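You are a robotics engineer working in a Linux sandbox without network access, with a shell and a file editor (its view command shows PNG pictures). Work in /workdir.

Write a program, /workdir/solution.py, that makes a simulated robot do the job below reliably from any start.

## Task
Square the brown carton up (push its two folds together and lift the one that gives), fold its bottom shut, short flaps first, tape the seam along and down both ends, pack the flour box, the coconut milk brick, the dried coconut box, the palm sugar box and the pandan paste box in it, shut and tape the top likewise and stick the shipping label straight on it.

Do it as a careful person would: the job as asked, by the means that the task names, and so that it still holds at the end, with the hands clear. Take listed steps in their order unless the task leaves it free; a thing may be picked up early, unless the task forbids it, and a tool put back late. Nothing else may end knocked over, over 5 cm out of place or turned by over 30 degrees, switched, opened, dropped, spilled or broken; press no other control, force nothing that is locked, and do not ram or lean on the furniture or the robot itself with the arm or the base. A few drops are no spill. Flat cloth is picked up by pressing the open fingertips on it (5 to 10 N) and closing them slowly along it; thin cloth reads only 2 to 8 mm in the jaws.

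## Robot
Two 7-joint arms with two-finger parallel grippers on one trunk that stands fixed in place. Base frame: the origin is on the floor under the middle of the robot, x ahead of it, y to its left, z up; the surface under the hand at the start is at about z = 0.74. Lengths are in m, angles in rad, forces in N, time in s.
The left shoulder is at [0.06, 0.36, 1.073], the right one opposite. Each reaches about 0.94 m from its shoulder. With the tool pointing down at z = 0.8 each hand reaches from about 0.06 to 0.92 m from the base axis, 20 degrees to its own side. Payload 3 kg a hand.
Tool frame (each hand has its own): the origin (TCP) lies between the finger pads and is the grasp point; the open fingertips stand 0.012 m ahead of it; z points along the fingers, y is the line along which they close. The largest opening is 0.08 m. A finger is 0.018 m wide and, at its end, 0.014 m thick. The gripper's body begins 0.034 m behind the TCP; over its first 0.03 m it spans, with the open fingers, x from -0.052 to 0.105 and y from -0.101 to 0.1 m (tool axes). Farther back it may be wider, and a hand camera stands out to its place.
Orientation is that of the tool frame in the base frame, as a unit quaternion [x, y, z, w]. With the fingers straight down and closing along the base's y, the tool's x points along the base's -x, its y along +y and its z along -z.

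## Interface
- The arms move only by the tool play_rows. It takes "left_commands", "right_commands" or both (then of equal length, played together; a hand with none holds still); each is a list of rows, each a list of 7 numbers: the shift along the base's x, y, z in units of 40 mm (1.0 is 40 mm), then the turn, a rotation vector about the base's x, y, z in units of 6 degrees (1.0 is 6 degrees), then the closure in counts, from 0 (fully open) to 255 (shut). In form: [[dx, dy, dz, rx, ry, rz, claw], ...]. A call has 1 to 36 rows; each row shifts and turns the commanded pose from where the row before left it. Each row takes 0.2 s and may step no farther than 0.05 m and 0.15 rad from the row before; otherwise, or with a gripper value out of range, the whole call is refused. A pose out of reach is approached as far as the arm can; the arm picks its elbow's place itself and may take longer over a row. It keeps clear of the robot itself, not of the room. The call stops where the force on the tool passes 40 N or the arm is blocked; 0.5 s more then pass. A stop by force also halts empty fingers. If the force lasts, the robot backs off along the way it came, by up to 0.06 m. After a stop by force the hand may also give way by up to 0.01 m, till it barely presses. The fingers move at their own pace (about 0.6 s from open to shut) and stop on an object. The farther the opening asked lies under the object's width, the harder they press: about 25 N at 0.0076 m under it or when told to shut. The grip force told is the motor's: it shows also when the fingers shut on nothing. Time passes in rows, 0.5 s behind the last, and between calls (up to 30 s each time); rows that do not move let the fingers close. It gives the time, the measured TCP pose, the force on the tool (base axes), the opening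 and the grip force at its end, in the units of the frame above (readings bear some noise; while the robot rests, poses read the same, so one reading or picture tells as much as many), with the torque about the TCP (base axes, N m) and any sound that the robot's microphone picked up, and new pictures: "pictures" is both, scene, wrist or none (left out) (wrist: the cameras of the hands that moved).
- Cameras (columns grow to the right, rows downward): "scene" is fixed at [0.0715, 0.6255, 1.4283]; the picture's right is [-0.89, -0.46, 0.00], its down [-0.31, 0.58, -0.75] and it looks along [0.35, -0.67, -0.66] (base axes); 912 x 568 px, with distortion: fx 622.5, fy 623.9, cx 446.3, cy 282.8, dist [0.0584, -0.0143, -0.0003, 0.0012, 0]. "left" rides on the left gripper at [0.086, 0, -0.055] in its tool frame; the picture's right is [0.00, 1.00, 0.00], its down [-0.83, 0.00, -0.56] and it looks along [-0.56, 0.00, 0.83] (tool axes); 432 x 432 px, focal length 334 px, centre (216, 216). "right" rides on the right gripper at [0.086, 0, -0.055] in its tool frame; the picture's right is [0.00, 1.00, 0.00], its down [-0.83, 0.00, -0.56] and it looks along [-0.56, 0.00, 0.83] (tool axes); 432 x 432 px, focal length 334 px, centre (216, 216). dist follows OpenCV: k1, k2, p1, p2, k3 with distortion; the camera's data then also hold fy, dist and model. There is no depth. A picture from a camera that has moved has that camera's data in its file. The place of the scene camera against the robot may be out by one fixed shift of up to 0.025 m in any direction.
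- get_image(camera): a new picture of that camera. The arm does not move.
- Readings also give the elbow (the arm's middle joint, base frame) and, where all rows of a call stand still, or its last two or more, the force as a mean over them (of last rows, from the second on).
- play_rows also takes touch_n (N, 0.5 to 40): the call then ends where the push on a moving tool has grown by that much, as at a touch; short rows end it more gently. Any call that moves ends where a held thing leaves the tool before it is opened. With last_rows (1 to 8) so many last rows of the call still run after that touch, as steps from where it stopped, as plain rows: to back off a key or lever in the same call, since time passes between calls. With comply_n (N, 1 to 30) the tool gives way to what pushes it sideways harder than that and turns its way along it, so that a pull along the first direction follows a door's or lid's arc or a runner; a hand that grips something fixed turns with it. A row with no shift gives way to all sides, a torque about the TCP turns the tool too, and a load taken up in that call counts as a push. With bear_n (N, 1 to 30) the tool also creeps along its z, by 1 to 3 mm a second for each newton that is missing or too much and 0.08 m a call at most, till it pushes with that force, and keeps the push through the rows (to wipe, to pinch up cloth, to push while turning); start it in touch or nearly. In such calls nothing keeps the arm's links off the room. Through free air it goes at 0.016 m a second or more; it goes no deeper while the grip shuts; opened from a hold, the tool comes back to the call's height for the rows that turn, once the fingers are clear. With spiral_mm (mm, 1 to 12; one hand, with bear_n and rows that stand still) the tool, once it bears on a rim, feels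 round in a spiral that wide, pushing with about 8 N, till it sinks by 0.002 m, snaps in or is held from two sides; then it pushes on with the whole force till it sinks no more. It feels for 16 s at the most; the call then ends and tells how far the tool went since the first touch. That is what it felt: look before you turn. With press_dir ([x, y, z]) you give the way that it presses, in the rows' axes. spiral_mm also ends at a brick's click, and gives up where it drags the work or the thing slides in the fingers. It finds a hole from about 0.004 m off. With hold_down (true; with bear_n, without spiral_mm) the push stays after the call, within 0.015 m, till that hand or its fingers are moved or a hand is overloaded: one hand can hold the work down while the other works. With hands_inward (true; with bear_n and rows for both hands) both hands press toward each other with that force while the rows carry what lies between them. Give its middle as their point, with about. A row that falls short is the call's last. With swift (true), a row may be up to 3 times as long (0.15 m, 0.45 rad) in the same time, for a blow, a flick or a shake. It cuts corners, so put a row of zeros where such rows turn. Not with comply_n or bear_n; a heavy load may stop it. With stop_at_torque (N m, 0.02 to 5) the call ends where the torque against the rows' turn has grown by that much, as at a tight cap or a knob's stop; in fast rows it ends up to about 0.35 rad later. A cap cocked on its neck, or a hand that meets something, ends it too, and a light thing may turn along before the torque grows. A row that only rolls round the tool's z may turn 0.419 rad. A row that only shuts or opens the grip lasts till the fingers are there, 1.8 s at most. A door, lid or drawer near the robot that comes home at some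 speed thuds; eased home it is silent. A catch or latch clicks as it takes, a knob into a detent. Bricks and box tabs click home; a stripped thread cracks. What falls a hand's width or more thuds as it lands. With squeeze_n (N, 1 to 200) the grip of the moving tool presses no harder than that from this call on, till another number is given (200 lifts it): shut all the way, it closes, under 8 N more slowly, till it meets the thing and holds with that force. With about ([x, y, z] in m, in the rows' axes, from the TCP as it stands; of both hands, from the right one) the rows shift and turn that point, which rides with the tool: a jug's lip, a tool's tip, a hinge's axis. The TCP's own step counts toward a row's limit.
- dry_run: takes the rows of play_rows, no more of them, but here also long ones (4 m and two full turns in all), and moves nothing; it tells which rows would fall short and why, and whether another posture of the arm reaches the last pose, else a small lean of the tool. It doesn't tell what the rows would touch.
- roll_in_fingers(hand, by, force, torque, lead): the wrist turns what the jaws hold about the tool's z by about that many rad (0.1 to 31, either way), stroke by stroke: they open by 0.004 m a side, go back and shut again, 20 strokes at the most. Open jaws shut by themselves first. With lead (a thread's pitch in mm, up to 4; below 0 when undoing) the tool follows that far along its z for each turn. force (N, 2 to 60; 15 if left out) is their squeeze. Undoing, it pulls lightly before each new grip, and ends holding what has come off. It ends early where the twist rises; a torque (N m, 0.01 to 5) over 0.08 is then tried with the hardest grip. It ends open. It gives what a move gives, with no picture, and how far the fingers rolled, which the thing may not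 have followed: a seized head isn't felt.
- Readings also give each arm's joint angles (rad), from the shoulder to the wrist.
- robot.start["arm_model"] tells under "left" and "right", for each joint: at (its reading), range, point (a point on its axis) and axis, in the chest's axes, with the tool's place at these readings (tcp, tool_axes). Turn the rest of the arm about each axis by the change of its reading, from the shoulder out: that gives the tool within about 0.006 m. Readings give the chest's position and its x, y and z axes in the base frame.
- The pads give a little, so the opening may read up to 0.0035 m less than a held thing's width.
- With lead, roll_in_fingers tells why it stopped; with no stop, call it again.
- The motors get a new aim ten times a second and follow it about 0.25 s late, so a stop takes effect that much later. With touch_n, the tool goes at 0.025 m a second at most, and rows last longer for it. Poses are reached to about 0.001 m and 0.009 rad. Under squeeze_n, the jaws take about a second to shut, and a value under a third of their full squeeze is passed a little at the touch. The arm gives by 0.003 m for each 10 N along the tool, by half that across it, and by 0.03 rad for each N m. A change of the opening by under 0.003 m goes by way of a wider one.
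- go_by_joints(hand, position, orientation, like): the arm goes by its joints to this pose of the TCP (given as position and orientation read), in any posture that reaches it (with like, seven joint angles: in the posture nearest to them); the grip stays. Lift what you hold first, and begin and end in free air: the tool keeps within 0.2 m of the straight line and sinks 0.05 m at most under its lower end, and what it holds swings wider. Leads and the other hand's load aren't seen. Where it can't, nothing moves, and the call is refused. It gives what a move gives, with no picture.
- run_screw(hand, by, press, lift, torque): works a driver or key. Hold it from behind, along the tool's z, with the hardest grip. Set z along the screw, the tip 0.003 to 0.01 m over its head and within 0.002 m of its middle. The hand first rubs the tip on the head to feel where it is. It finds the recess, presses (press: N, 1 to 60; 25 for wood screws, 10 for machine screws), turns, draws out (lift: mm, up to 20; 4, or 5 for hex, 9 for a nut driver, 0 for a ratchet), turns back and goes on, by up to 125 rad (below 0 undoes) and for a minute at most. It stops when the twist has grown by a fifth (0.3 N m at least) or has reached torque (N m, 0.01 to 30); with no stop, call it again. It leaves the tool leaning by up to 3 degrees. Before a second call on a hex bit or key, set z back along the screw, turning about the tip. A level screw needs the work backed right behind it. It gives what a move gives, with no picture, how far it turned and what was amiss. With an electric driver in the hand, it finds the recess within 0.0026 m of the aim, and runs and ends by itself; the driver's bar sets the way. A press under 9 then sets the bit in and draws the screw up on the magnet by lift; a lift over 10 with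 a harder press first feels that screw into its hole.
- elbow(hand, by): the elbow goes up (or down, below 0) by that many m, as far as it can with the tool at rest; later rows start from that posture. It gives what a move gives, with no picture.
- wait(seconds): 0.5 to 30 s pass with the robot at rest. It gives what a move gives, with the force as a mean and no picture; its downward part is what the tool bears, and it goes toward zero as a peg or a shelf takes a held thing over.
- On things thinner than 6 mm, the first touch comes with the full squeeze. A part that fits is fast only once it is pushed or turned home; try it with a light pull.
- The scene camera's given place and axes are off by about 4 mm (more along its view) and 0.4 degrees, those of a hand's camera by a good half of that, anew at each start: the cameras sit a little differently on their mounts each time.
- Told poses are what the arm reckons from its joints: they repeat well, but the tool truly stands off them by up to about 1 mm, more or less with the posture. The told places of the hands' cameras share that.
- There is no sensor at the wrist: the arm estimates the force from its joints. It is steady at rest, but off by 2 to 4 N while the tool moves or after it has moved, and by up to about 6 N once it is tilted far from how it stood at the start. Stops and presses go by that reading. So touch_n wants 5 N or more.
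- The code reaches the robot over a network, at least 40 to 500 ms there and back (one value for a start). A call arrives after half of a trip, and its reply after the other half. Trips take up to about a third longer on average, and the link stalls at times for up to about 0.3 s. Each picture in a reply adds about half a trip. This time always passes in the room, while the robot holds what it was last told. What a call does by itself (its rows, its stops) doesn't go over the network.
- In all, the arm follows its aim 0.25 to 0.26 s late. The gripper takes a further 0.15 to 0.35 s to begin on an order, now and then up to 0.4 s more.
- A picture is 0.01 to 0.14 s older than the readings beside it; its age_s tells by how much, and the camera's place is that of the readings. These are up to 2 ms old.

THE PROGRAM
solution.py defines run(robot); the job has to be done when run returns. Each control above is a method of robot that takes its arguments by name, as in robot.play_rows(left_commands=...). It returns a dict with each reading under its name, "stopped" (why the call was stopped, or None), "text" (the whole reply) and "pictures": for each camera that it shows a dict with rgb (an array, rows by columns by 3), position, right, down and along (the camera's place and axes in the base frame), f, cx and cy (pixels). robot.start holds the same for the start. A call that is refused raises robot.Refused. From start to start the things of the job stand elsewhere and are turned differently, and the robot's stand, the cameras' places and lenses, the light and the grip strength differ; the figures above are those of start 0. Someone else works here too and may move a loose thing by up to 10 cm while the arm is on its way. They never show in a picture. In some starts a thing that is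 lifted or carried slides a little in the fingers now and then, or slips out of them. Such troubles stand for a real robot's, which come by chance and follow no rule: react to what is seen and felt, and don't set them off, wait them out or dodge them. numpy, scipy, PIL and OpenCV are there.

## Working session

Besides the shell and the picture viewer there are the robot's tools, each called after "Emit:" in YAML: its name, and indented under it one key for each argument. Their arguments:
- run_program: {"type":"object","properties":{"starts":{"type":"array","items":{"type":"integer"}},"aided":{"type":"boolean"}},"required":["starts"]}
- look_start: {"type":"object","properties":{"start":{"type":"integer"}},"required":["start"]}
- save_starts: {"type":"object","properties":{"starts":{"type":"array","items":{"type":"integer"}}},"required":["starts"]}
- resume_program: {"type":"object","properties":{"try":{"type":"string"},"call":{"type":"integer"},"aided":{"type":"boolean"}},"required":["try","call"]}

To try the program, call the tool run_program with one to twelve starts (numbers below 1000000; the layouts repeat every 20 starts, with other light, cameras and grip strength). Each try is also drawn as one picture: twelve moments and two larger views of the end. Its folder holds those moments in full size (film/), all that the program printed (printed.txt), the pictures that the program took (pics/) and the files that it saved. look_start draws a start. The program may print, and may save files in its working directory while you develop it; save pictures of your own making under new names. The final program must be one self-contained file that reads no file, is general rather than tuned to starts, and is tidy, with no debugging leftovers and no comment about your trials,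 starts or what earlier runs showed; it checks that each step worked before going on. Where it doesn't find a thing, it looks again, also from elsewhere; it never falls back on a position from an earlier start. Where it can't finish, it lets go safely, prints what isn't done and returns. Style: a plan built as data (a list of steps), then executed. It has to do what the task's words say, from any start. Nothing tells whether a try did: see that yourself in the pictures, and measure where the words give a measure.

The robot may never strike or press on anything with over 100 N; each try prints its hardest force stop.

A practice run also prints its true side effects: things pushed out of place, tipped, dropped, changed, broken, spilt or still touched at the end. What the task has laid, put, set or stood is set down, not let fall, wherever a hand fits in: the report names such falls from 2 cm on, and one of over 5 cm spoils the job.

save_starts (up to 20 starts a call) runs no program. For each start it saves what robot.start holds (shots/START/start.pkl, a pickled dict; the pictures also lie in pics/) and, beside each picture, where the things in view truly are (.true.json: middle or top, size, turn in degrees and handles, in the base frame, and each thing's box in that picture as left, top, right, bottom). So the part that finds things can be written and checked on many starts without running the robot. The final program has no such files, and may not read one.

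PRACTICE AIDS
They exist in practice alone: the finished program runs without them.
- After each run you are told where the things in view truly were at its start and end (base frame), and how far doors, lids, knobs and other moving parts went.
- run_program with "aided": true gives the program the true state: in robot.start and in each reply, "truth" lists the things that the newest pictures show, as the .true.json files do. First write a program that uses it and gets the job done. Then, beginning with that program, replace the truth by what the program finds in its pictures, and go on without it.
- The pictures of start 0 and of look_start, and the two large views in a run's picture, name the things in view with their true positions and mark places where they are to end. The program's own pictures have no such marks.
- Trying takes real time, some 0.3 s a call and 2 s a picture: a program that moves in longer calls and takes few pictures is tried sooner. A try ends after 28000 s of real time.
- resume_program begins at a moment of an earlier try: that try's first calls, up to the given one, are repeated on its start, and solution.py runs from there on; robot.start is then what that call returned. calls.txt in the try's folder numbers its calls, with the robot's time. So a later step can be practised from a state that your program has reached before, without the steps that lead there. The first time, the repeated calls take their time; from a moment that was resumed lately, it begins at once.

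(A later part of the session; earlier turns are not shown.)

```bash
cd /workdir; cat src/core.py src/dev.py src/consts.py
```

```text
import contextlib
import itertools
import math

import cv2
import numpy as np
from scipy.spatial.transform import Rotation as Rot

cv2.setNumThreads(1)
A = np.array
UP = A([0., 0., 1.])
HANDS = ('left', 'right')
DOWN = A([[-1., 0., 0.], [0., 1., 0.], [0., 0., -1.]])
TIP = 0.012                                   # fingertips ahead of the TCP
CAM_AT = A([0.086, 0., -0.055])               # hand camera in the tool frame
CAM_AXES = np.column_stack([[0, 1, 0], [-0.828, 0, -0.5607], [-0.5607, 0, 0.828]])


class Trouble(Exception):
    """A step did not work out."""


class Slipped(Trouble):
    """A held thing left the fingers."""


def sd(deg):
    return np.sin(np.radians(deg))


def cd(deg):
    return np.cos(np.radians(deg))


def unit(v):
    v = A(v, float)
    return v / np.linalg.norm(v)


def turn(axis, deg):
    return Rot.from_rotvec(unit(axis) * math.radians(deg)).as_matrix()


def heading(deg):
    return A([cd(deg), sd(deg), 0.])


def bearing(v):
    return math.degrees(math.atan2(v[1], v[0]))


def wrap(deg, period=360.):
    return (deg + period / 2) % period - period / 2


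def angle_between(R0, R1):
    return math.degrees(Rot.from_matrix(R1 @ R0.T).magnitude())


def tool(z, camera):
    """Tool orientation with the fingers along z and the camera on the given side."""
    z = unit(z)
    x = unit(A(camera, float) - z * (A(camera, float) @ z))
    return np.column_stack([x, np.cross(z, x), z])


def view_pose(eye, target, right=(0, 1, 0)):
    """Tool pose that puts the hand's camera at eye, looking at target."""
    along = unit(A(target) - A(eye))
    r = unit(A(right, float) - along * (A(right, float) @ along))
    R = Rot.from_matrix(np.column_stack([r, np.cross(along, r), along]) @ CAM_AXES.T).as_matrix()
    return A(eye) - R @ CAM_AT, R


def claw(opening):
    return int(round(np.clip(255 * (1 - opening / 0.08), 0, 255)))


class Arms:
    """Moves to absolute poses on top of play_rows; keeps the commanded pose of each hand."""

    def __init__(self, robot):
        self.robot = robot
        self.last = robot.start
        self.sounds = ''
        self.p, self.R, self.c = {}, {}, {}
        for h in HANDS:
            self.sync(h)
            self.c[h] = 255 if self.last[h + '_finger_force'] > 3 else claw(self.width(h))

    def call(self, control, **arguments):
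        watchdog()
        reply = getattr(self.robot, control)(**arguments)
        self.last = {**self.last, **reply}
        self.sounds += ' '.join(line for line in reply['text'].split('\n') if line.startswith('heard'))
        return reply

    def pos(self, h):
        return A(self.last[h + '_position'], float)

    def rot(self, h):
        return Rot.from_quat(self.last[h + '_orientation']).as_matrix()

    def force(self, h):
        return A(self.last[h + '_ft_force'], float)

    def width(self, h):
        return self.last[h + '_gripper_width']

    def joints(self, h):
        return A(self.last[h + '_joint angles'], float)

    def sync(self, h):
        self.p[h], self.R[h] = self.pos(h), self.rot(h)

    def _interpolate(self, paths, step, spin):
        """Poses and closures row by row; a waypoint is (position, orientation[, closure]), None for no change."""
        now = {h: (self.p[h], self.R[h], self.c[h]) for h in paths}
        rows = []
        for k in range(max(map(len, paths.values()))):
            legs, n = {}, 1
            for h, path in paths.items():
                p0, R0, c0 = now[h]
                w = path[min(k, len(path) - 1)]
                p = p0 if w[0] is None else A(w[0], float)
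                R = R0 if w[1] is None else w[1]
                c = w[2] if len(w) > 2 else c0
                rv = Rot.from_matrix(R @ R0.T).as_rotvec()
                n = max(n, math.ceil(np.linalg.norm(p - p0) / step - 1e-6), math.ceil(np.linalg.norm(rv) / spin - 1e-6))
                legs[h], now[h] = (p0, p - p0, R0, rv, c), (p, R, c)
            for i in range(1, n + 1):
                rows.append({h: (p0 + d * i / n, Rot.from_rotvec(rv * i / n).as_matrix() @ R0, c)
                             for h, (p0, d, R0, rv, c) in legs.items()})
        return rows

    def _commands(self, rows):
        out = {}
        for h in rows[0]:
            p0, R0, out[h + '_commands'] = self.p[h], self.R[h], []
            for row in rows:
                p, R, c = row[h]
                rv = Rot.from_matrix(R @ R0.T).as_rotvec()
                out[h + '_commands'].append([*map(float, (p - p0) / 0.04), *map(float, np.degrees(rv) / 6), int(c)])
                p0, R0 = p, R
        return out

    def path(self, left=None, right=None, step=0.04, spin=0.12, hold=0, pictures=None, roughly=False, **options):
        """Follows the waypoints. True if a touch that was asked for ended the move; any other stop is trouble."""
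        paths = {h: v for h, v in (('left', left), ('right', right)) if v is not None}
        rows = self._interpolate(paths, step, spin)
        rows += rows[-1:] * hold
        for first in range(0, len(rows), 36):
            chunk = rows[first:first + 36]
            final = first + 36 >= len(rows)
            extra = {'pictures': pictures} if pictures and final else {}
            reply = self.call('play_rows', **self._commands(chunk), **extra, **options)
            why = reply['stopped']
            for h in paths:
                self.p[h], self.R[h], self.c[h] = chunk[-1][h]
            if why:
                note('STOPPED', why)
                touched, slipped = 'as was asked' in why, 'left the tool' in why
                for h in paths if touched or slipped else HANDS:
                    self.sync(h)
                if touched:
                    return True
                raise (Slipped if slipped else Trouble)(why)
            for h in paths:
                if f'{h} hand out of reach' in reply['text']:
                    note('SHORT', [l[:160] for l in reply['text'].split('\n') if 'short' in l])
                    missed = np.linalg.norm(self.pos(h) - self.p[h]) > 0.009 or angle_between(self.rot(h), self.R[h]) > 1.6
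                    self.sync(h)
                    if missed and roughly:
                        return False
                    if missed:
                        raise Trouble(f'the {h} hand cannot get there')
        return False

    def go(self, h, p=None, R=None, c=None, **kw):
        return self.path(**{h: [(p, R) if c is None else (p, R, c)]}, **kw)

    def by(self, h, d, **kw):
        return self.go(h, self.p[h] + A(d), **kw)

    def grip(self, h, c, **kw):
        return self.go(h, None, None, c, **kw)

    def jump(self, h, p, R, like):
        """Goes by the joints, to the posture nearest to the given one."""
        self.call('go_by_joints', hand=h, position=[*map(float, p)], orientation=[*map(float, Rot.from_matrix(R).as_quat())], like=list(like))
        self.sync(h)

    def reaches(self, **paths):
        return 'fall short' not in self.call('dry_run', **self._commands(self._interpolate(paths, 4, 4)))['text']

    def raise_elbow(self, h):
        self.call('elbow', hand=h, by=0.2)

    def wait(self, seconds):
        self.call('wait', seconds=seconds)

    def picture(self, camera):
        return self.call('get_image', camera=camera)['pictures'][camera]
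import time, pickle, os, re, traceback, io
_log = open('log.txt', 'w')
def note(*a):
    print(*a, file=_log); _log.flush()
f3 = lambda v, n=0: " ".join(f"{x:.{n}f}" for x in v)
_t0 = time.time(); _calls = [0]; LIMIT = [1500, 3000]; LAST = 99; STATE = None; STEP = [0]; _snaps = [0]; _heard = ['']; KNOWN = {}; TRUST = 1
def watchdog():
    _calls[0] += 1
    if _calls[0] > LIMIT[0] or time.time() - _t0 > LIMIT[1]:
        note('WATCHDOG', _calls, time.time() - _t0); os._exit(3)
def show(b, tag='', hands=HANDS):
    o = f"  [{tag}] #{_calls[0]}"
    for h in hands:
        lo, hi = A([-2.862,-1.728,-2.862,.105,-2.862,-.576,-3.648]), A([2.862,1.728,2.862,3.037,2.862,3.124,2.077]); q = b.joints(h); m = np.minimum(q - lo, hi - q)
        o += f" |{h[0].upper()} {f3(b.pos(h)*1000)} F {f3(b.force(h),0)} w{b.width(h)*1000:.0f}" + (f" j{m.argmin()+1}:{m.min():.2f}" if m.min() < .15 else '')
    if b.sounds != _heard[0]: o += ' ' + ' '.join(re.findall(r'snap|rip|thud|click|crack', b.sounds[len(_heard[0]):] if b.sounds.startswith(_heard[0]) else b.sounds))
    _heard[0] = b.sounds
    note(o)
def T(b, name):
    l = [t for t in b.last.get('truth', []) if t['name'] == name]
    return l[0] if l else None
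def true_carton(b):
    side = {'front': (0, 0.0868), 'back': (0, -0.0868), 'left': (-0.1218, 0), 'right': (0.1218, 0)}
    X, Y, o = [], [], ''
    for t in sorted(b.last.get('truth', []), key=lambda t: t['name'][::-1]):
        w = t['name'].split()
        if w[:2] != ['brown', 'carton'] or w[-1] == 'inside': continue
        if len(w) == 2: X.append([*side['front'], 0]); Y.append(t['centre']); continue
        if w[2] not in side: continue
        if w[3] == 'wall': X.append([*side[w[2]], 0]); Y.append(t['centre'])
        else:
            X.append([*side[w[2]], (0.051 if w[2] in ('front', 'back') else 0.047) * (1 if w[3] == 'top' else -1)]); Y.append(t['pivot'])
        if 'now' in t and abs(t['now']) > 1.5 and abs(t['now'] - 90) > 1.5 or w[3] == 'wall' and w[2] == 'right': o += f" {w[2][0]}{w[3][0].upper()}={t.get('now', 0):.0f}"
    X, Y = A(X), A(Y)
    if b.roll == 0 and b.shear < 90:
        t = T(b, 'brown carton')
        return (A([*t['centre'][:2], TABLE, t['yaw']]) if t else None), o
    if len(X) < 3 or np.linalg.matrix_rank(X - X.mean(0), 0.02) < 2: return None, o
    R = Rot.align_vectors(Y - Y.mean(0), X - X.mean(0))[0].as_matrix(); c = Y.mean(0) - R @ X.mean(0); res = np.abs(X@R.T+c-Y).max()
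    return (A([*c[:2], TABLE, wrap(bearing(R[:,0]) + 90, 180) - 90]) if res < .006 else None), f"z {c[2]*1000-740:.0f} up {R[2,2]:.2f} res {res*1000:.0f}{o}"
def vouch(b, name, place, score, tol):
    o, true = '', None
    if name == 'carton': true, o = true_carton(b)
    else:
        t = T(b, {'gun': 'red tape gun', 'label': 'shipping label'}.get(name, name))
        if t:
            true = A([*(t['handles'][0] if name == 'gun' else t['centre'])[:2], place[2], t['yaw'] + 90 * (name == 'label')]); o = f"z {t['centre'][2]*1000-740:.0f}"
    line = f"   {name[:9]} {score:.2f} @ {f3(place[:2]*1000)} {place[3]:.0f}"
    if true is not None:
        e = place - true; e[3] = wrap(e[3], 180 if name in BOXES else 360); bad = np.linalg.norm(e[:2]) > tol or abs(e[3]) > tol * 600
        line += f" err {f3(e[:2]*1000,1)} {e[3]:.1f}" + (' !!' if bad else '')
        if bad and TRUST == 0: place = true
    note(line, o, f'(s{_snaps[0]})')
    return place
def vouch_gun(b, grip, grasp):
    t = T(b, 'red tape gun')
    if t: note('   gun in hand', f3((A(t['handles'][0]) - b.pos('right')) @ b.rot('right') @ grasp.T * 1000 + grip * 1000, 1), f3((A(t['centre']) - b.pos('right')) @ b.rot('right') @ grasp.T * 1000 + grip * 1000, 1))
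def state(b):
    return {k: v for k, v in vars(b).items() if k not in ('robot', 'last', 'sounds', 'latest')}
def snap(b, h, view):
    _snaps[0] += 1; p = dict(b.last['pictures'][h]); p['rgb'] = cv2.imencode('.png', np.ascontiguousarray(p['rgb']))[1]
    pickle.dump(dict(p, truth=b.last.get('truth'), state=state(b), step=STEP[0], hands={k: (b.pos(k), b.rot(k), b.width(k)) for k in HANDS}), open(f's{_snaps[0]:03d}_{STEP[0]:02d}{h[0]}.pkl', 'wb'))
def spy(b, target, u, far):
    keep = b.p['right'], b.R['right']
    b.go('right', *view_pose(target + u * 0.2 + UP * 0.13 - far * 0.06, target, -far), 0, roughly=True); b.view('right')
    note('   label', T(b, 'shipping label')); b.go('right', *keep)
def begin(b, number, title):
    STEP[0] = number; note(f"{number} {title} #{_calls[0]} t={b.last['clock']:.0f} real={time.time()-_t0:.0f}")
    pickle.dump((number, _calls[0], state(b)), open(f'state{number:02d}.pk', 'wb'))
def restore(b):
    if STATE is None: return 0
    number, _calls[0], s = pickle.loads(STATE); vars(b).update(s)
    return number
def failed(b, trouble):
    note('TROUBLE', [f'{f.name}:{f.lineno}' for f in traceback.extract_tb(trouble.__traceback__)[1:]], str(trouble)[:200]); show(b, 'trouble')
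def fl(b):
    o = ''
    for t in sorted(b.last.get('truth', []), key=lambda t: t['name']):
        w = t['name'].split()
        if w[:2] == ['brown', 'carton'] and 'now' in t and (w[3] == ('top' if b.roll > 0 else 'bottom') or w[2:4] == ['right', 'wall']): o += f" {w[2][0]}{w[3][0].upper()}={t['now']:.1f}"
    c, _ = true_carton(b); note('        ', f3(c[:2] * 1000) + f' {c[3]:.1f}' if c is not None else '', _.split(' res')[0], o)
def load(b, run, step):
    vars(b).update(pickle.load(open(f'/workdir/runs/{run}/state{step:02d}.pk', 'rb'))[2])
    for h in HANDS: b.sync(h); b.c[h] = 255 if b.last[h + '_finger_force'] > 3 else claw(b.width(h))
def dry(b, left=None, right=None):
    paths = {h: v for h, v in (('left', left), ('right', right)) if v is not None}
    rows = b._interpolate(paths, 9, 9)
    try: return b.call('dry_run', **b._commands(rows))['text']
    except b.robot.Refused as e: return 'REFUSED ' + str(e)
def brief(text):
    out = ''
    for h, rows, why, by in re.findall(r'(left|right) hand would fall short: row ([\d, ]+) \(row \d+: ([^;]*); short by ([\d.]+) m', text):
        out += f" {h[0].upper()}{rows.replace(' ', '')}:{'meet' if 'meet' in why else why[:8]}{float(by)*1000:.0f}"
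    return out or (' ok' if 'REFUSED' not in text else text[:100])


TABLE = 0.74
LENGTH, WIDTH, BOARD = 0.24, 0.17, 0.0035     # carton: hinge to hinge, and its board
FLAP, TAPE = 0.086, 0.048
RIM = 0.051                                   # hinges of the long flaps from the carton's middle
SHORT_RIM = 0.047                             # hinges of the short flaps
STAND = {0: 0.0883, -90: 0.136, 90: 0.0535}   # its middle over the table: on its side, bottom up, top up
BOXES = {'flour box': (0.12, 0.055, 0.04), 'coconut milk brick': (0.08, 0.05, 0.036), 'dried coconut box': (0.10, 0.055, 0.038),
         'palm sugar box': (0.07, 0.052, 0.034), 'pandan paste box': (0.085, 0.034, 0.034)}
LABEL, FEEDER = (0.114, 0.076), (0.118, 0.12, 0.075)
FEEDER_BEHIND = 0.0255                        # the feeder's middle from the label's
GUN_LEVEL = 0.029                             # the gun's middle plane over the table
ROLL, ROLLER = A([0.129, 0.025, 0.]), A([0.235, -0.034, 0.])   # from the handle's middle: x to the head, z up as it lies
ROLL_RADIUS, ROLLER_RADIUS = 0.055, 0.012
```

```bash
cd /workdir; cat src/pack.py src/plan.py
```

```text
GRIP_DEPTH = 0.002                            # the TCP under the top of a box
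PITCH = 8                                     # the hand leans toward its back in the carton, so that its camera fits in
OFF_CENTRE = 0.0195                           # the TCP from the carton's middle
PACKING_ORDER = list(BOXES)
SCORE_INSIDE = 0.5
DEEPEST = 0.783                               # any deeper, the wrist would meet the flaps


def over_box(place, size, yaw, lean, pitch, shift, rise, up=0.):
    """A hand at a box; shift moves it along the box, as far as the carton allows, and rise makes the grip shallower."""
    R = turn(UP, yaw) @ DOWN
    at = A([*place[:2], place[2] + size[2] - GRIP_DEPTH - 0.0005 * max(0, abs(lean) - 12) + rise + up]) - R[:, 0] * max(shift, size[0] / 2 - 0.056)
    return at, turn(R[:, 0], lean) @ R @ turn([0, 1, 0], pitch)


class Packer(Taper):
    """Packs the boxes."""

    def opening(self, name):
        return min(0.08, self.sizes[name][1] + 0.013)

    def grasps(self, name, spots):
        """Ways to take a box, as (hand, yaw, lean, pitch, shift, rise), with their room and merit for each spot of the carton."""
        place, size = self.places[name], self.sizes[name]
        blocks = self.blocks([name, 'carton', *PACKING_ORDER[:PACKING_ORDER.index(name)]])
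        for shifts, rises in (([0], [0]), ([0, -0.014, 0.012, 0.022], [0, 0.006])):
            ways = [(h, wrap(place[3] + flip - 35) + 35, *rest) for h, s in SIDES if s * place[1] < 0.06 for flip in (0, 180)
                    for rest in itertools.product(range(-18, 19, 6), (PITCH, PITCH - 7, PITCH + 6), shifts, rises) if abs(rest[0]) + 1000 * rest[3] < 19]
            poses = [over_box(place, size, *way[1:]) for way in ways]
            hulls = A([np.vstack([hand_hull(pose, self.opening(name)), wrist_hull(way[0], pose)]) for way, pose in zip(ways, poses)])
            yaw, lean, pitch, shift, rise = A([way[1:] for way in ways]).T
            strain = np.abs(yaw - [10 if way[0] == 'left' else 30 for way in ways])
            cost = (0.00002 * (strain + lean ** 2) + 0.001 * np.maximum(0, strain - 125) + 0.0002 * np.abs(pitch - PITCH)
                    + 0.2 * np.abs(shift) + 0.4 * rise)
            room = self.room(hulls, blocks)
            best = np.argsort(cost - np.minimum(room, 0.01))[:60]
            if room[best[0]] > 0.005:
                break
        room = np.minimum(room[best], self.room_by_carton(hulls[best], spots, self.places['carton'][3]))
        return [ways[k] for k in best], room, np.minimum(room, 0.01) - cost[best]

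    def best_grasp(self, name):
        ways, room, merit = self.grasps(name, [self.places['carton']])
        return ways[merit.argmax()], room[0, merit.argmax()]

    def make_room(self, name):
        """Moves the carton where it is least in the way of taking this box, and of taking the later ones."""
        def merit(spots):
            now, *later = (self.grasps(other, spots)[2].max(1) for other in PACKING_ORDER[PACKING_ORDER.index(name):])
            return 1.5 * now + 0.2 * np.sum(np.clip(later, -0.01, 0.004), axis=0)

        self.move_carton(-90, 90, TOP_UP, TOP_UP, 0.38, merit)
        self.measure_carton()

    def take_box(self, name, squeeze):
        def close_view(place):
            h = self.best_grasp(name)[0][0]
            other = HANDS[h == 'left']
            if np.linalg.norm(self.p[other] - PARKED[other]) > 0.03:
                self.travel(0, **{other: (PARKED[other], DOWN)})
            R = turn(UP, np.clip(wrap(place[3], 180), -70, 70)) @ DOWN
            return h, (A([*place[:2], 0.91]) + R[:, 0] * 0.02, R)

        place, size = self.find(name, close_view), self.sizes[name]
        (h, *way), room = self.best_grasp(name)
        note('   variant', h, f3(way[:3]), way[3:], round(room * 1000))  #dev
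        require(size[2] < 0.06, f'the {name} stands on end')
        require(room > -0.008 or self.troubled, f'there is no room to take the {name}')
        other = HANDS[h == 'left']
        above = over_box(place, size, *way, 0.91 - place[2] - size[2])
        if np.linalg.norm(self.p[other] - PARKED[other]) > 0.03:
            self.travel(0, **{other: (PARKED[other], DOWN)})
            self.travel(**{h: above})
        midway = turn(UP, (wrist_yaw(self.R[h]) + wrist_yaw(above[1])) / 2) @ DOWN
        self.path(**{h: [(None, midway), (*above, claw(self.opening(name))), over_box(place, size, *way, 0.05)]}, step=0.03)
        self.raise_elbow(h)
        if room > 0.004:
            self.go(h, *over_box(place, size, *way, 0.022), step=0.015)
        blocked = self.go(h, *over_box(place, size, *way), step=0.005, touch_n=8)
        require(not blocked or self.p[h][2] < place[2] + size[2] + 0.0055, f'something is in the way of the {name}')
        self.grip(h, 255, squeeze_n=squeeze)
        show(self, 'gripped')  #dev
        require(abs(self.width(h) - size[1] + 0.002) < 0.007, f'the fingers have missed the {name}')
        self.held, self.holder, self.taken_at = name, h, (self.p[h], self.R[h])
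        self.by(h, UP * 0.03, step=0.008)
        return h

    def put_box_back(self):
        h, (p, R) = self.holder, self.taken_at
        self.travel(**{h: (p + UP * 0.04, R)})
        self.go(h, p, step=0.004, touch_n=6)
        self.grip(h, claw(self.opening(self.held)))
        self.held = None

    def stow(self, h, size, side, floor):
        """Lowers the held box into the open carton; side: 0 for the middle, or the end that it is pushed to."""
        c, u, far = self.carton()
        line, brim = A([*c[:2], 0.]) + far * OFF_CENTRE, c[2] + RIM + FLAP
        upright = tool(-UP * cd(PITCH) - far * sd(PITCH), -far)

        def toward(end, height):
            """The pose that gets farthest to that end."""
            return line + u * end * 0.023 + UP * max(height, DEEPEST), turn(far, -8 * end) @ upright

        self.travel(**{h: (line + UP * (brim + 0.07) - far * 0.012, upright)})
        self.raise_elbow(h)
        self.view(h)  #dev
        way_in = [(line + UP * (brim - down) - far * back, upright) for down, back in ((-0.01, 0.012), (0.05, 0.007), (0.06, -0.002), (0.085, -0.002))]
        require(not self.path(**{h: way_in}, step=0.005, touch_n=15), 'the box does not go in')
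        self.path(**{h: [toward(0, brim - 0.095), toward(side, floor + size[2] + 0.012)]}, step=0.012, hold=1)
        show(self, 'in')  #dev
        self.go(h, *toward(side, floor + size[2] - 0.006), step=0.002, touch_n=5)
        show(self, 'set')  #dev
        self.held = None
        self.grip(h, claw(size[1] + (0.014 if side else 0.006)))
        over, low = floor + size[2] + TIP + 0.012, max(floor + size[2] - 0.001, DEEPEST)
        if side:
            self.path(**{h: [(self.p[h] - self.R[h][:, 2] * 0.026 + far * -0.003 + UP * 0.003, None), toward(0, over)]}, step=0.01)
            self.grip(h, 255, squeeze_n=8)
            self.path(**{h: [toward(-side, over), toward(-side, low), (line + UP * low - u * side * 0.016, upright)]}, step=0.008)
            spreading = [(None, None, claw(w)) for w in (0.015, 0.03, 0.045, 0.06, 0.07, 0.08, 0.08, 0.08)]
            self.path(**{h: [*spreading, (line + UP * low, None)]}, step=0.004, hold=2)
            show(self, 'pushed')  #dev
            self.grip(h, claw(0.06))
        self.path(**{h: [toward(0, over), toward(0, brim - 0.06), (line + UP * (brim + 0.06) - far * 0.008, None)]}, step=0.02)

    def seen_inside(self, h, name, floors):
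        """Looks into the carton for a box."""
        c, u, far = self.carton()
        views = self.look(**{h: view_pose(c - far * 0.05 + UP * 0.38, c, -u)})
        if np.linalg.norm(fit(views, self.shape('carton'), self.places['carton'], 0.04, 6, 0.005, 1)[0][:2] - c[:2]) > 0.009:
            self.measure_carton()
            c, u, far = self.carton()
        place, score = max((fit(views, self.shape(name), [*c[:2], floor, bearing(far)], 0.1, 90, 0.006) for floor in floors), key=lambda f: f[1])
        vouch(self, name, place, score, 1)  #dev
        inside = score > SCORE_INSIDE and abs((place[:3] - c) @ u) < LENGTH / 2 and abs((place[:3] - c) @ far) < WIDTH / 2
        if inside:
            self.places[name] = place
        return inside

    def pack(self, name, squeeze, side, under):
        floor = self.places[under][2] + self.sizes[under][2] if under else TABLE + BOARD * (1 + abs(side))
        if self.held:
            self.put_box_back()
        if self.troubled or not self.packed:
            self.measure_carton()
        if not (self.troubled and self.seen_inside('right', name, {floor, TABLE + 2 * BOARD, TABLE + 0.045})):
            if self.best_grasp(name)[1] < 0.001 or abs(self.places['carton'][3] + 90) > 8:
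                self.make_room(name)
            h = self.take_box(name, squeeze)
            self.stow(h, self.sizes[name], side, floor)
            require(self.seen_inside(h, name, [floor]), f'the {name} is not in the carton')
        self.packed.append(name)


PLAN = [
    ('find everything', 'survey', ()),
    ('push the folds together', 'push_folds_together', ()),
    ('set the carton square', 'set_square', ()),
    ('turn it bottom up', 'move_carton', (-90, -90, ONTO_TOP, BOTTOM_UP, 0.40)),
    ('fold the short bottom flaps', 'fold_short_flaps', (30,)),
    ('fold the long bottom flaps', 'fold_long_flaps', ()),
    ('swing it round for the gun', 'swing_for_gun', (BOTTOM_UP, 0.41)),
    ('tape the bottom', 'tape', ()),
    ('swing it back', 'move_carton', (-90, -90, BOTTOM_UP, ONTO_SIDE, 0.40)),
    ('turn it on its side', 'move_carton', (-90, 0, ONTO_SIDE, ONTO_BOTTOM, 0.40)),
    ('turn it top up', 'move_carton', (-90, 90, ONTO_BOTTOM, TOP_UP, 0.44)),
    ('set it clear of the boxes', 'make_room', ('flour box',)),
    ('pack the flour box', 'pack', ('flour box', 7, -1, None)),
    ('pack the coconut milk brick', 'pack', ('coconut milk brick', 8, 1, None)),
    ('pack the dried coconut box', 'pack', ('dried coconut box', 8, 0, None)),
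    ('pack the palm sugar box', 'pack', ('palm sugar box', 8, 1, 'coconut milk brick')),
    ('pack the pandan paste box', 'pack', ('pandan paste box', 4, 0, 'dried coconut box')),
    ('set it within easy reach', 'move_carton', (-90, 90, TOP_UP, TOP_UP, 0.44)),
    ('fold the short top flaps', 'fold_short_flaps', (26,)),
    ('fold the long top flaps', 'fold_long_flaps', ()),
    ('swing it round for the gun', 'swing_for_gun', (TOP_UP, 0.43)),
    ('tape the top', 'tape', ()),
    ('stick the label on', 'stick_label', ()),
    ('take the hands away', 'park', ()),
]
ATTEMPTS = 4


def run(robot):
    worker = Labeller(robot)
    first = restore(worker)  #dev
    for number, (title, skill, arguments) in enumerate(PLAN):
        if number < first or number > LAST: continue  #dev
        begin(worker, number, title)  #dev
        for attempt in range(ATTEMPTS):
            worker.troubled = attempt > 0
            try:
                worker.ease()
                getattr(worker, skill)(*arguments)
                break
            except (Trouble, robot.Refused) as trouble:
                failed(worker, trouble)  #dev
                print(f'{title}: {trouble}'.split(';')[0])
                worker.recover(isinstance(trouble, Slipped))
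        else:
            return  #dev
            print('Not done: ' + '; '.join(step[0] for step in PLAN[number:]))
            return
    begin(worker, 99, 'end')  #dev
```

```bash
cd /workdir; cat src/bench.py
```

```text
SIDES = (('left', -1), ('right', 1))
PARKED = {'left': A([0.40, 0.33, 1.08]), 'right': A([0.42, -0.42, 1.08])}
SHOULDER = {'left': A([0.06, 0.36, 1.073]), 'right': A([0.06, -0.36, 1.073])}
WRIST = 0.207                                 # the wrist behind the TCP
TIGHTEST, WIDEST = 0.31, 0.76                 # how near to its shoulder and how far from it a wrist gets with ease
EASY_POSTURE = (0, -0.4, 0, 2.5, 0, 1.0, 0)
HANDY = A([0.48, -0.10])                      # where both arms work on the carton with most ease
LEAST_SCORE = {'carton': 0.15, 'gun': 0.9, 'label': 0.8, 'pusher': 0.55, 'roller': 0.35, **dict.fromkeys(BOXES, 0.62)}
LEAFLET_SLOPE = 63


def require(condition, complaint):
    if not condition:
        raise Trouble(complaint)


def hand_hull(pose, opening):
    """Points on the outside of a hand at this pose."""
    points = [(x, y * (opening / 2 + out), z) for x in (-0.009, 0.009) for y in (-1, 1) for out, z in ((0, TIP), (0.014, TIP), (0.026, -0.025))]
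    points += [(x * (0.032 if abs(y) < 0.06 else 0.02), y, z) for x in (-1, 1) for y in np.linspace(-0.102, 0.102, 9) for z in (-0.037, -0.11)]
    points += [(-0.052, y, z) for y in (-0.018, 0.018) for z in (-0.05, -0.088)]
    points += [(x, y, z) for x in (0.08, 0.11) for y in (-0.013, 0.013) for z in (-0.055, -0.085)]
    points += [(x, y, -0.155) for x in (-0.028, 0.028) for y in (0.075, 0.105)]
    points += ring((0, 0, -0.15), 0.05, 8) + ring((0, 0, -0.21), 0.06, 8)
    return pose[0] + A(points) @ pose[1].T


def wrist_hull(h, pose):
    """Points on the underside of the wrist's housing, which lies toward the shoulder and stands out to the arm's right."""
    p, z, points = pose[0], pose[1][:, 2], []
    for swivel in (-30, 0, 30):
        inward = turn(z, swivel) @ tool(z, SHOULDER[h] - p)[:, 0]
        points += [p - z * WRIST + inward * 0.088 + np.cross(inward, z) * aside + (z * cd(a) + inward * sd(a)) * 0.07
                   for aside in (-0.05, 0, 0.045, 0.09, 0.13) for a in (-45, 0, 30, 60, 90)]
    return A(points)


def unfolded(h, p, R):
    """The pose, moved outward where the arm cannot fold as tightly as it would take."""
    wrist = p - R[:, 2] * WRIST - SHOULDER[h]
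    needed = math.sqrt(max(TIGHTEST ** 2 - wrist[2] ** 2, 0))
    return p + A([*wrist[:2], 0]) * max(0, needed / np.linalg.norm(wrist[:2]) - 1), R


def distance(points, place, middle, length, width, height):
    """How far each set of points keeps from a block that stands at place; below zero inside it."""
    beyond = np.abs((points - place[:3]) @ turn(UP, place[3]) - [*middle, 0]) - [length / 2, width / 2, height]
    return (np.linalg.norm(np.maximum(beyond, 0), axis=-1) + np.minimum(beyond.max(-1), 0)).min(-1)


def wrist_yaw(R):
    """How far a hand is turned about the vertical, counted through the middle of the wrist's range."""
    x, y, z, w = Rot.from_matrix(R @ DOWN.T).as_quat()
    return wrap(2 * math.degrees(math.atan2(z, w)) - 35) + 35


class Bench(Arms):
    """What is known of the things on the table, how to look at them and how to get about between them."""

    def __init__(self, robot):
        super().__init__(robot)
        self.offsets = {h: [] for h in HANDS}
        self.places, self.sizes = {}, dict(BOXES)     # a place is (x, y, z, yaw)
        self.front, self.back = 0.25, 0.67            # the table's edge and the leaflet's foot, until they are seen
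        self.roll, self.rolled_from, self.shear, self.flaps = 0, 0, 2, [[0, 0], [0, 0]]
        self.packed, self.held, self.holder, self.troubled = [], None, None, False
        self.latest = None, None                      # when the carton was last measured, and the views of it

    def carton(self):
        """Its middle, the direction along it to the right and the direction across it, away from the robot."""
        x, y, _, yaw = self.places['carton']
        return A([x, y, TABLE + STAND[self.roll]]), heading(yaw), heading(yaw + 90)

    def carton_top(self):
        if self.roll == 0:
            return TABLE + 2 * BOARD + WIDTH * sd(self.shear)
        return TABLE + STAND[self.roll] + RIM + BOARD + FLAP * cd(self.flaps[self.roll > 0][1])

    def blocks(self, without=()):
        """The things in the way as (place, middle, length, width, height)."""
        parts = {'label': [((FEEDER_BEHIND, 0), *FEEDER), ((0, 0), *LABEL, FEEDER[2])],
                 'gun': [((0, 0), 0.13, 0.024, 0.042), (ROLL[:2], 0.105, 0.105, 0.058), ((0.21, -0.005), 0.08, 0.085, 0.058)],
                 'pusher': [((0, 0), 0.068, 0.058, 0.047), ((0, 0), 0.028, 0.028, 0.082)],
                 'carton': [((0, 0), LENGTH + 2 * BOARD, WIDTH + 2 * BOARD, self.carton_top() - TABLE)],
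                 **{name: [((0, 0), *size)] for name, size in self.sizes.items() if name not in self.packed}}
        return [(self.places[name], *part) for name in parts if name in self.places and name not in without for part in parts[name]]

    def room(self, points, blocks):
        """The least distance of each set of points from the blocks and the leaflet."""
        room = ((self.back - points[..., 0]) * sd(LEAFLET_SLOPE) + (points[..., 2] - TABLE) * cd(LEAFLET_SLOPE)).min(-1)
        for block in blocks:
            room = np.minimum(room, distance(points, *block))
        return room

    def room_by_carton(self, points, spots, yaw):
        """The same for the carton alone, as it would stand at each of these spots."""
        size = LENGTH + 2 * BOARD, WIDTH + 2 * BOARD, self.carton_top() - TABLE
        return A([distance(points, A([*spot[:2], TABLE, yaw]), (0, 0), *size) for spot in spots])

    def route(self, h, p, R, closure=None):
        """Waypoints to a pose through the free air over the carton and short of the shelf."""
        height = self.carton_top() + (0.08 if self.held else 0.055)

        def climb(q, R):
            x = min(q[0], self.back - 0.07 + min(-0.05, 0.25 * R[0, 2]))
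            steps = (q[0], q[1], max(q[2], 0.91)), (x, q[1], max(q[2], 0.98)), (x, q[1], max(q[2], height, 0.98))
            return [unfolded(h, A(step), R)[0] for step in steps]

        closure = self.c[h] if closure is None else closure
        if np.linalg.norm(p - self.p[h]) < 0.06 and angle_between(R, self.R[h]) < 45:
            return [(p, R, closure)] * 4
        up, down = climb(self.p[h], self.R[h]), climb(p, R)[::-1]
        midway = turn(UP, (wrist_yaw(self.R[h]) + wrist_yaw(R)) / 2) @ DOWN
        return [*((q, None) for q in up), ((up[-1] + down[0]) / 2, midway, closure), *((q, R) for q in down), (p, R)]

    def travel(self, closure=None, roughly=False, **poses):
        step, spin = (0.03, 0.1) if self.held else (0.048, 0.145)
        self.path(**{h: self.route(h, *pose, closure) for h, pose in poses.items()}, step=step, spin=spin, hold=1, roughly=roughly)

    def ease(self):
        """Untwists an arm whose joints have wandered toward their ends."""
        for h in HANDS:
            if not self.held and (np.abs(self.joints(h)[[0, 2, 4]]) > [1.7, 1.3, 1.6]).any():
                self.travel(0, True, **{h: (PARKED[h], DOWN)})
                self.jump(h, PARKED[h], DOWN, EASY_POSTURE)
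                note('   eased', h)  #dev

    def view(self, h):
        view = View(self.picture(h), self.offsets[h], self.width(h) > 0.079)
        snap(self, h, view)  #dev
        return view

    def look(self, **poses):
        self.travel(0, True, **poses)
        return [self.view(h) for h in poses]

    def shape(self, name):
        if name in BOXES:
            return box_shape(name, self.sizes[name])
        return carton_shape(self.roll, self.shear, self.flaps) if name == 'carton' else gun_shape() if name == 'gun' else label_shape()

    def overview(self, left, right):
        """Both cameras over the table, each given as (eye, x of the spot that it looks at)."""
        return self.look(**{h: view_pose(eye, [x, eye[1], TABLE]) for h, (eye, x) in (('left', left), ('right', right))})

    def search(self, names, aside=0., views=()):
        """Looks over the whole table for these things; aside moves the viewpoints."""
        x = self.front + 0.16
        views = [*views, *self.overview(([x + 0.02, 0.12 + aside, 1.15], x + 0.2), ([x - 0.02, -0.45 + aside, 1.18], x + 0.1))]
        if len(views) < 4:
            views += self.overview(([x - 0.1, 0.22 + aside, 1.22], x + 0.06), ([x - 0.08, -0.16 + aside, 1.25], x + 0.1))
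        for name in names:
            swing = 90 if name in BOXES else 70
            found = [fit([view], self.shape(name), [x + 0.07, view.eye[1], TABLE, 0], 0.26, swing, 0.009) for view in views]
            self.places[name], score = max(found, key=lambda f: f[1])
            self.places[name] = vouch(self, name, self.places[name], score, 0.02)  #dev

    def survey(self):
        """Finds the table's edge, the flat carton and everything that is needed."""
        for aside in (0, 0.06, -0.06):
            poses = {'left': view_pose([0.33, 0.20 + aside, 1.22], [0.52, 0.18 + aside, TABLE]),
                     'right': view_pose([0.33, -0.14 + aside, 1.25], [0.50, -0.12 + aside, TABLE])}
            self.path(**{h: [(*pose, 0)] for h, pose in poses.items()}, hold=2, roughly=True)
            views = [self.view(h) for h in HANDS]
            self.places['carton'], score = fit(views, self.shape('carton'), [0.48, -0.03, TABLE, -90], 0.17, 30, 0.008)
            self.places['carton'] = vouch(self, 'carton', self.places['carton'], score, 0.02)  #dev
            if score > LEAST_SCORE['carton']:
                break
        require(score > LEAST_SCORE['carton'], 'the carton is not to be seen')
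        x, y = self.places['carton'][:2]
        self.front = table_edge(views[:1], (x - 0.26, x - 0.08), (y + 0.16, 0.45), -1)
        self.back = table_edge(views[1:], (self.front + 0.39, self.front + 0.47), (-0.22, -0.02), 1)
        note('front', round(self.front, 3), 'back', round(self.back, 3))  #dev
        place, score = fit(views[:1], pusher_shape(), [x, y + 0.4, TABLE, -90], 0.2, 20, 0.007)
        vouch(self, 'wooden pusher', place, score, 0.01)  #dev
        if score > LEAST_SCORE['pusher']:
            self.places['pusher'] = place
        self.search([*BOXES, 'gun', 'label'], views=views)

    def find(self, name, close_view):
        """Looks at a thing from close by, following it until it is where the last look had it."""
        for attempt in range(6):
            expected = self.places[name]
            h, pose = close_view(expected)
            views = self.look(**{h: pose})
            place, score = fit(views, self.shape(name), expected, 0.12, 90 if name in BOXES else 45, 0.006)
            if name in BOXES and score < 0.9:
                place, score = self.match_tipped(name, views, place, score)
            place = vouch(self, name, place, score, 0.005)  #dev
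            if score < LEAST_SCORE[name]:
                self.search([name], (0, 0.07, -0.07)[attempt % 3])
                continue
            self.places[name] = place
            if np.linalg.norm(place[:2] - expected[:2]) < 0.025 and abs(wrap(place[3] - expected[3], 180)) < 25:
                return place
        raise Trouble(f'the {name} is not to be seen')

    def match_tipped(self, name, views, place, score):
        """The best match of a box that may have come to lie on another face."""
        length, width, height = BOXES[name]
        best = score + 0.1
        for size in {(length, width, height), (length, height, width), (width, height, length)} - {self.sizes[name]}:
            other, other_score = fit(views, box_shape(name, size), self.places[name], 0.12, 90, 0.006)
            note('      tipped?', size, round(other_score, 2))  #dev
            if other_score > best:
                place, score, best, self.sizes[name] = other, other_score, other_score, size
        return place, score

    def match_carton(self, views):
        shape, expected = self.shape('carton'), self.places['carton']
        place, score = max(fit(views, shape, expected, 0.02, 6, 0.004), fit(views, shape, expected, 0.11, 25, 0.008), key=lambda f: f[1])
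        place = vouch(self, 'carton', place, score, 0.003)  #dev
        require(score > LEAST_SCORE['carton'], 'the carton is not to be seen')
        self.places['carton'] = place
        return np.linalg.norm(place[:2] - expected[:2])

    def measure_carton(self, rolls=()):
        """Both hands look at the carton from over its ends; rolls: the faces that it may stand on, where that is in doubt."""
        if self.latest[0] == self.last['clock']:
            return self.latest[1]
        for _ in range(3):
            c, u, _ = self.carton()
            over = A([*c[:2], min(self.carton_top() + 0.245, 1.14)])
            views = self.look(**{h: (over + s * u * 0.135, tool(-UP, s * u)) for h, s in SIDES})
            if rolls:
                self.roll = max(rolls, key=lambda roll: fit(views, carton_shape(roll, 90, self.flaps), self.places['carton'], 0.11, 25, 0.008)[1])
            if self.match_carton(views) < 0.04:
                break
        self.latest = self.last['clock'], views
        return views
```

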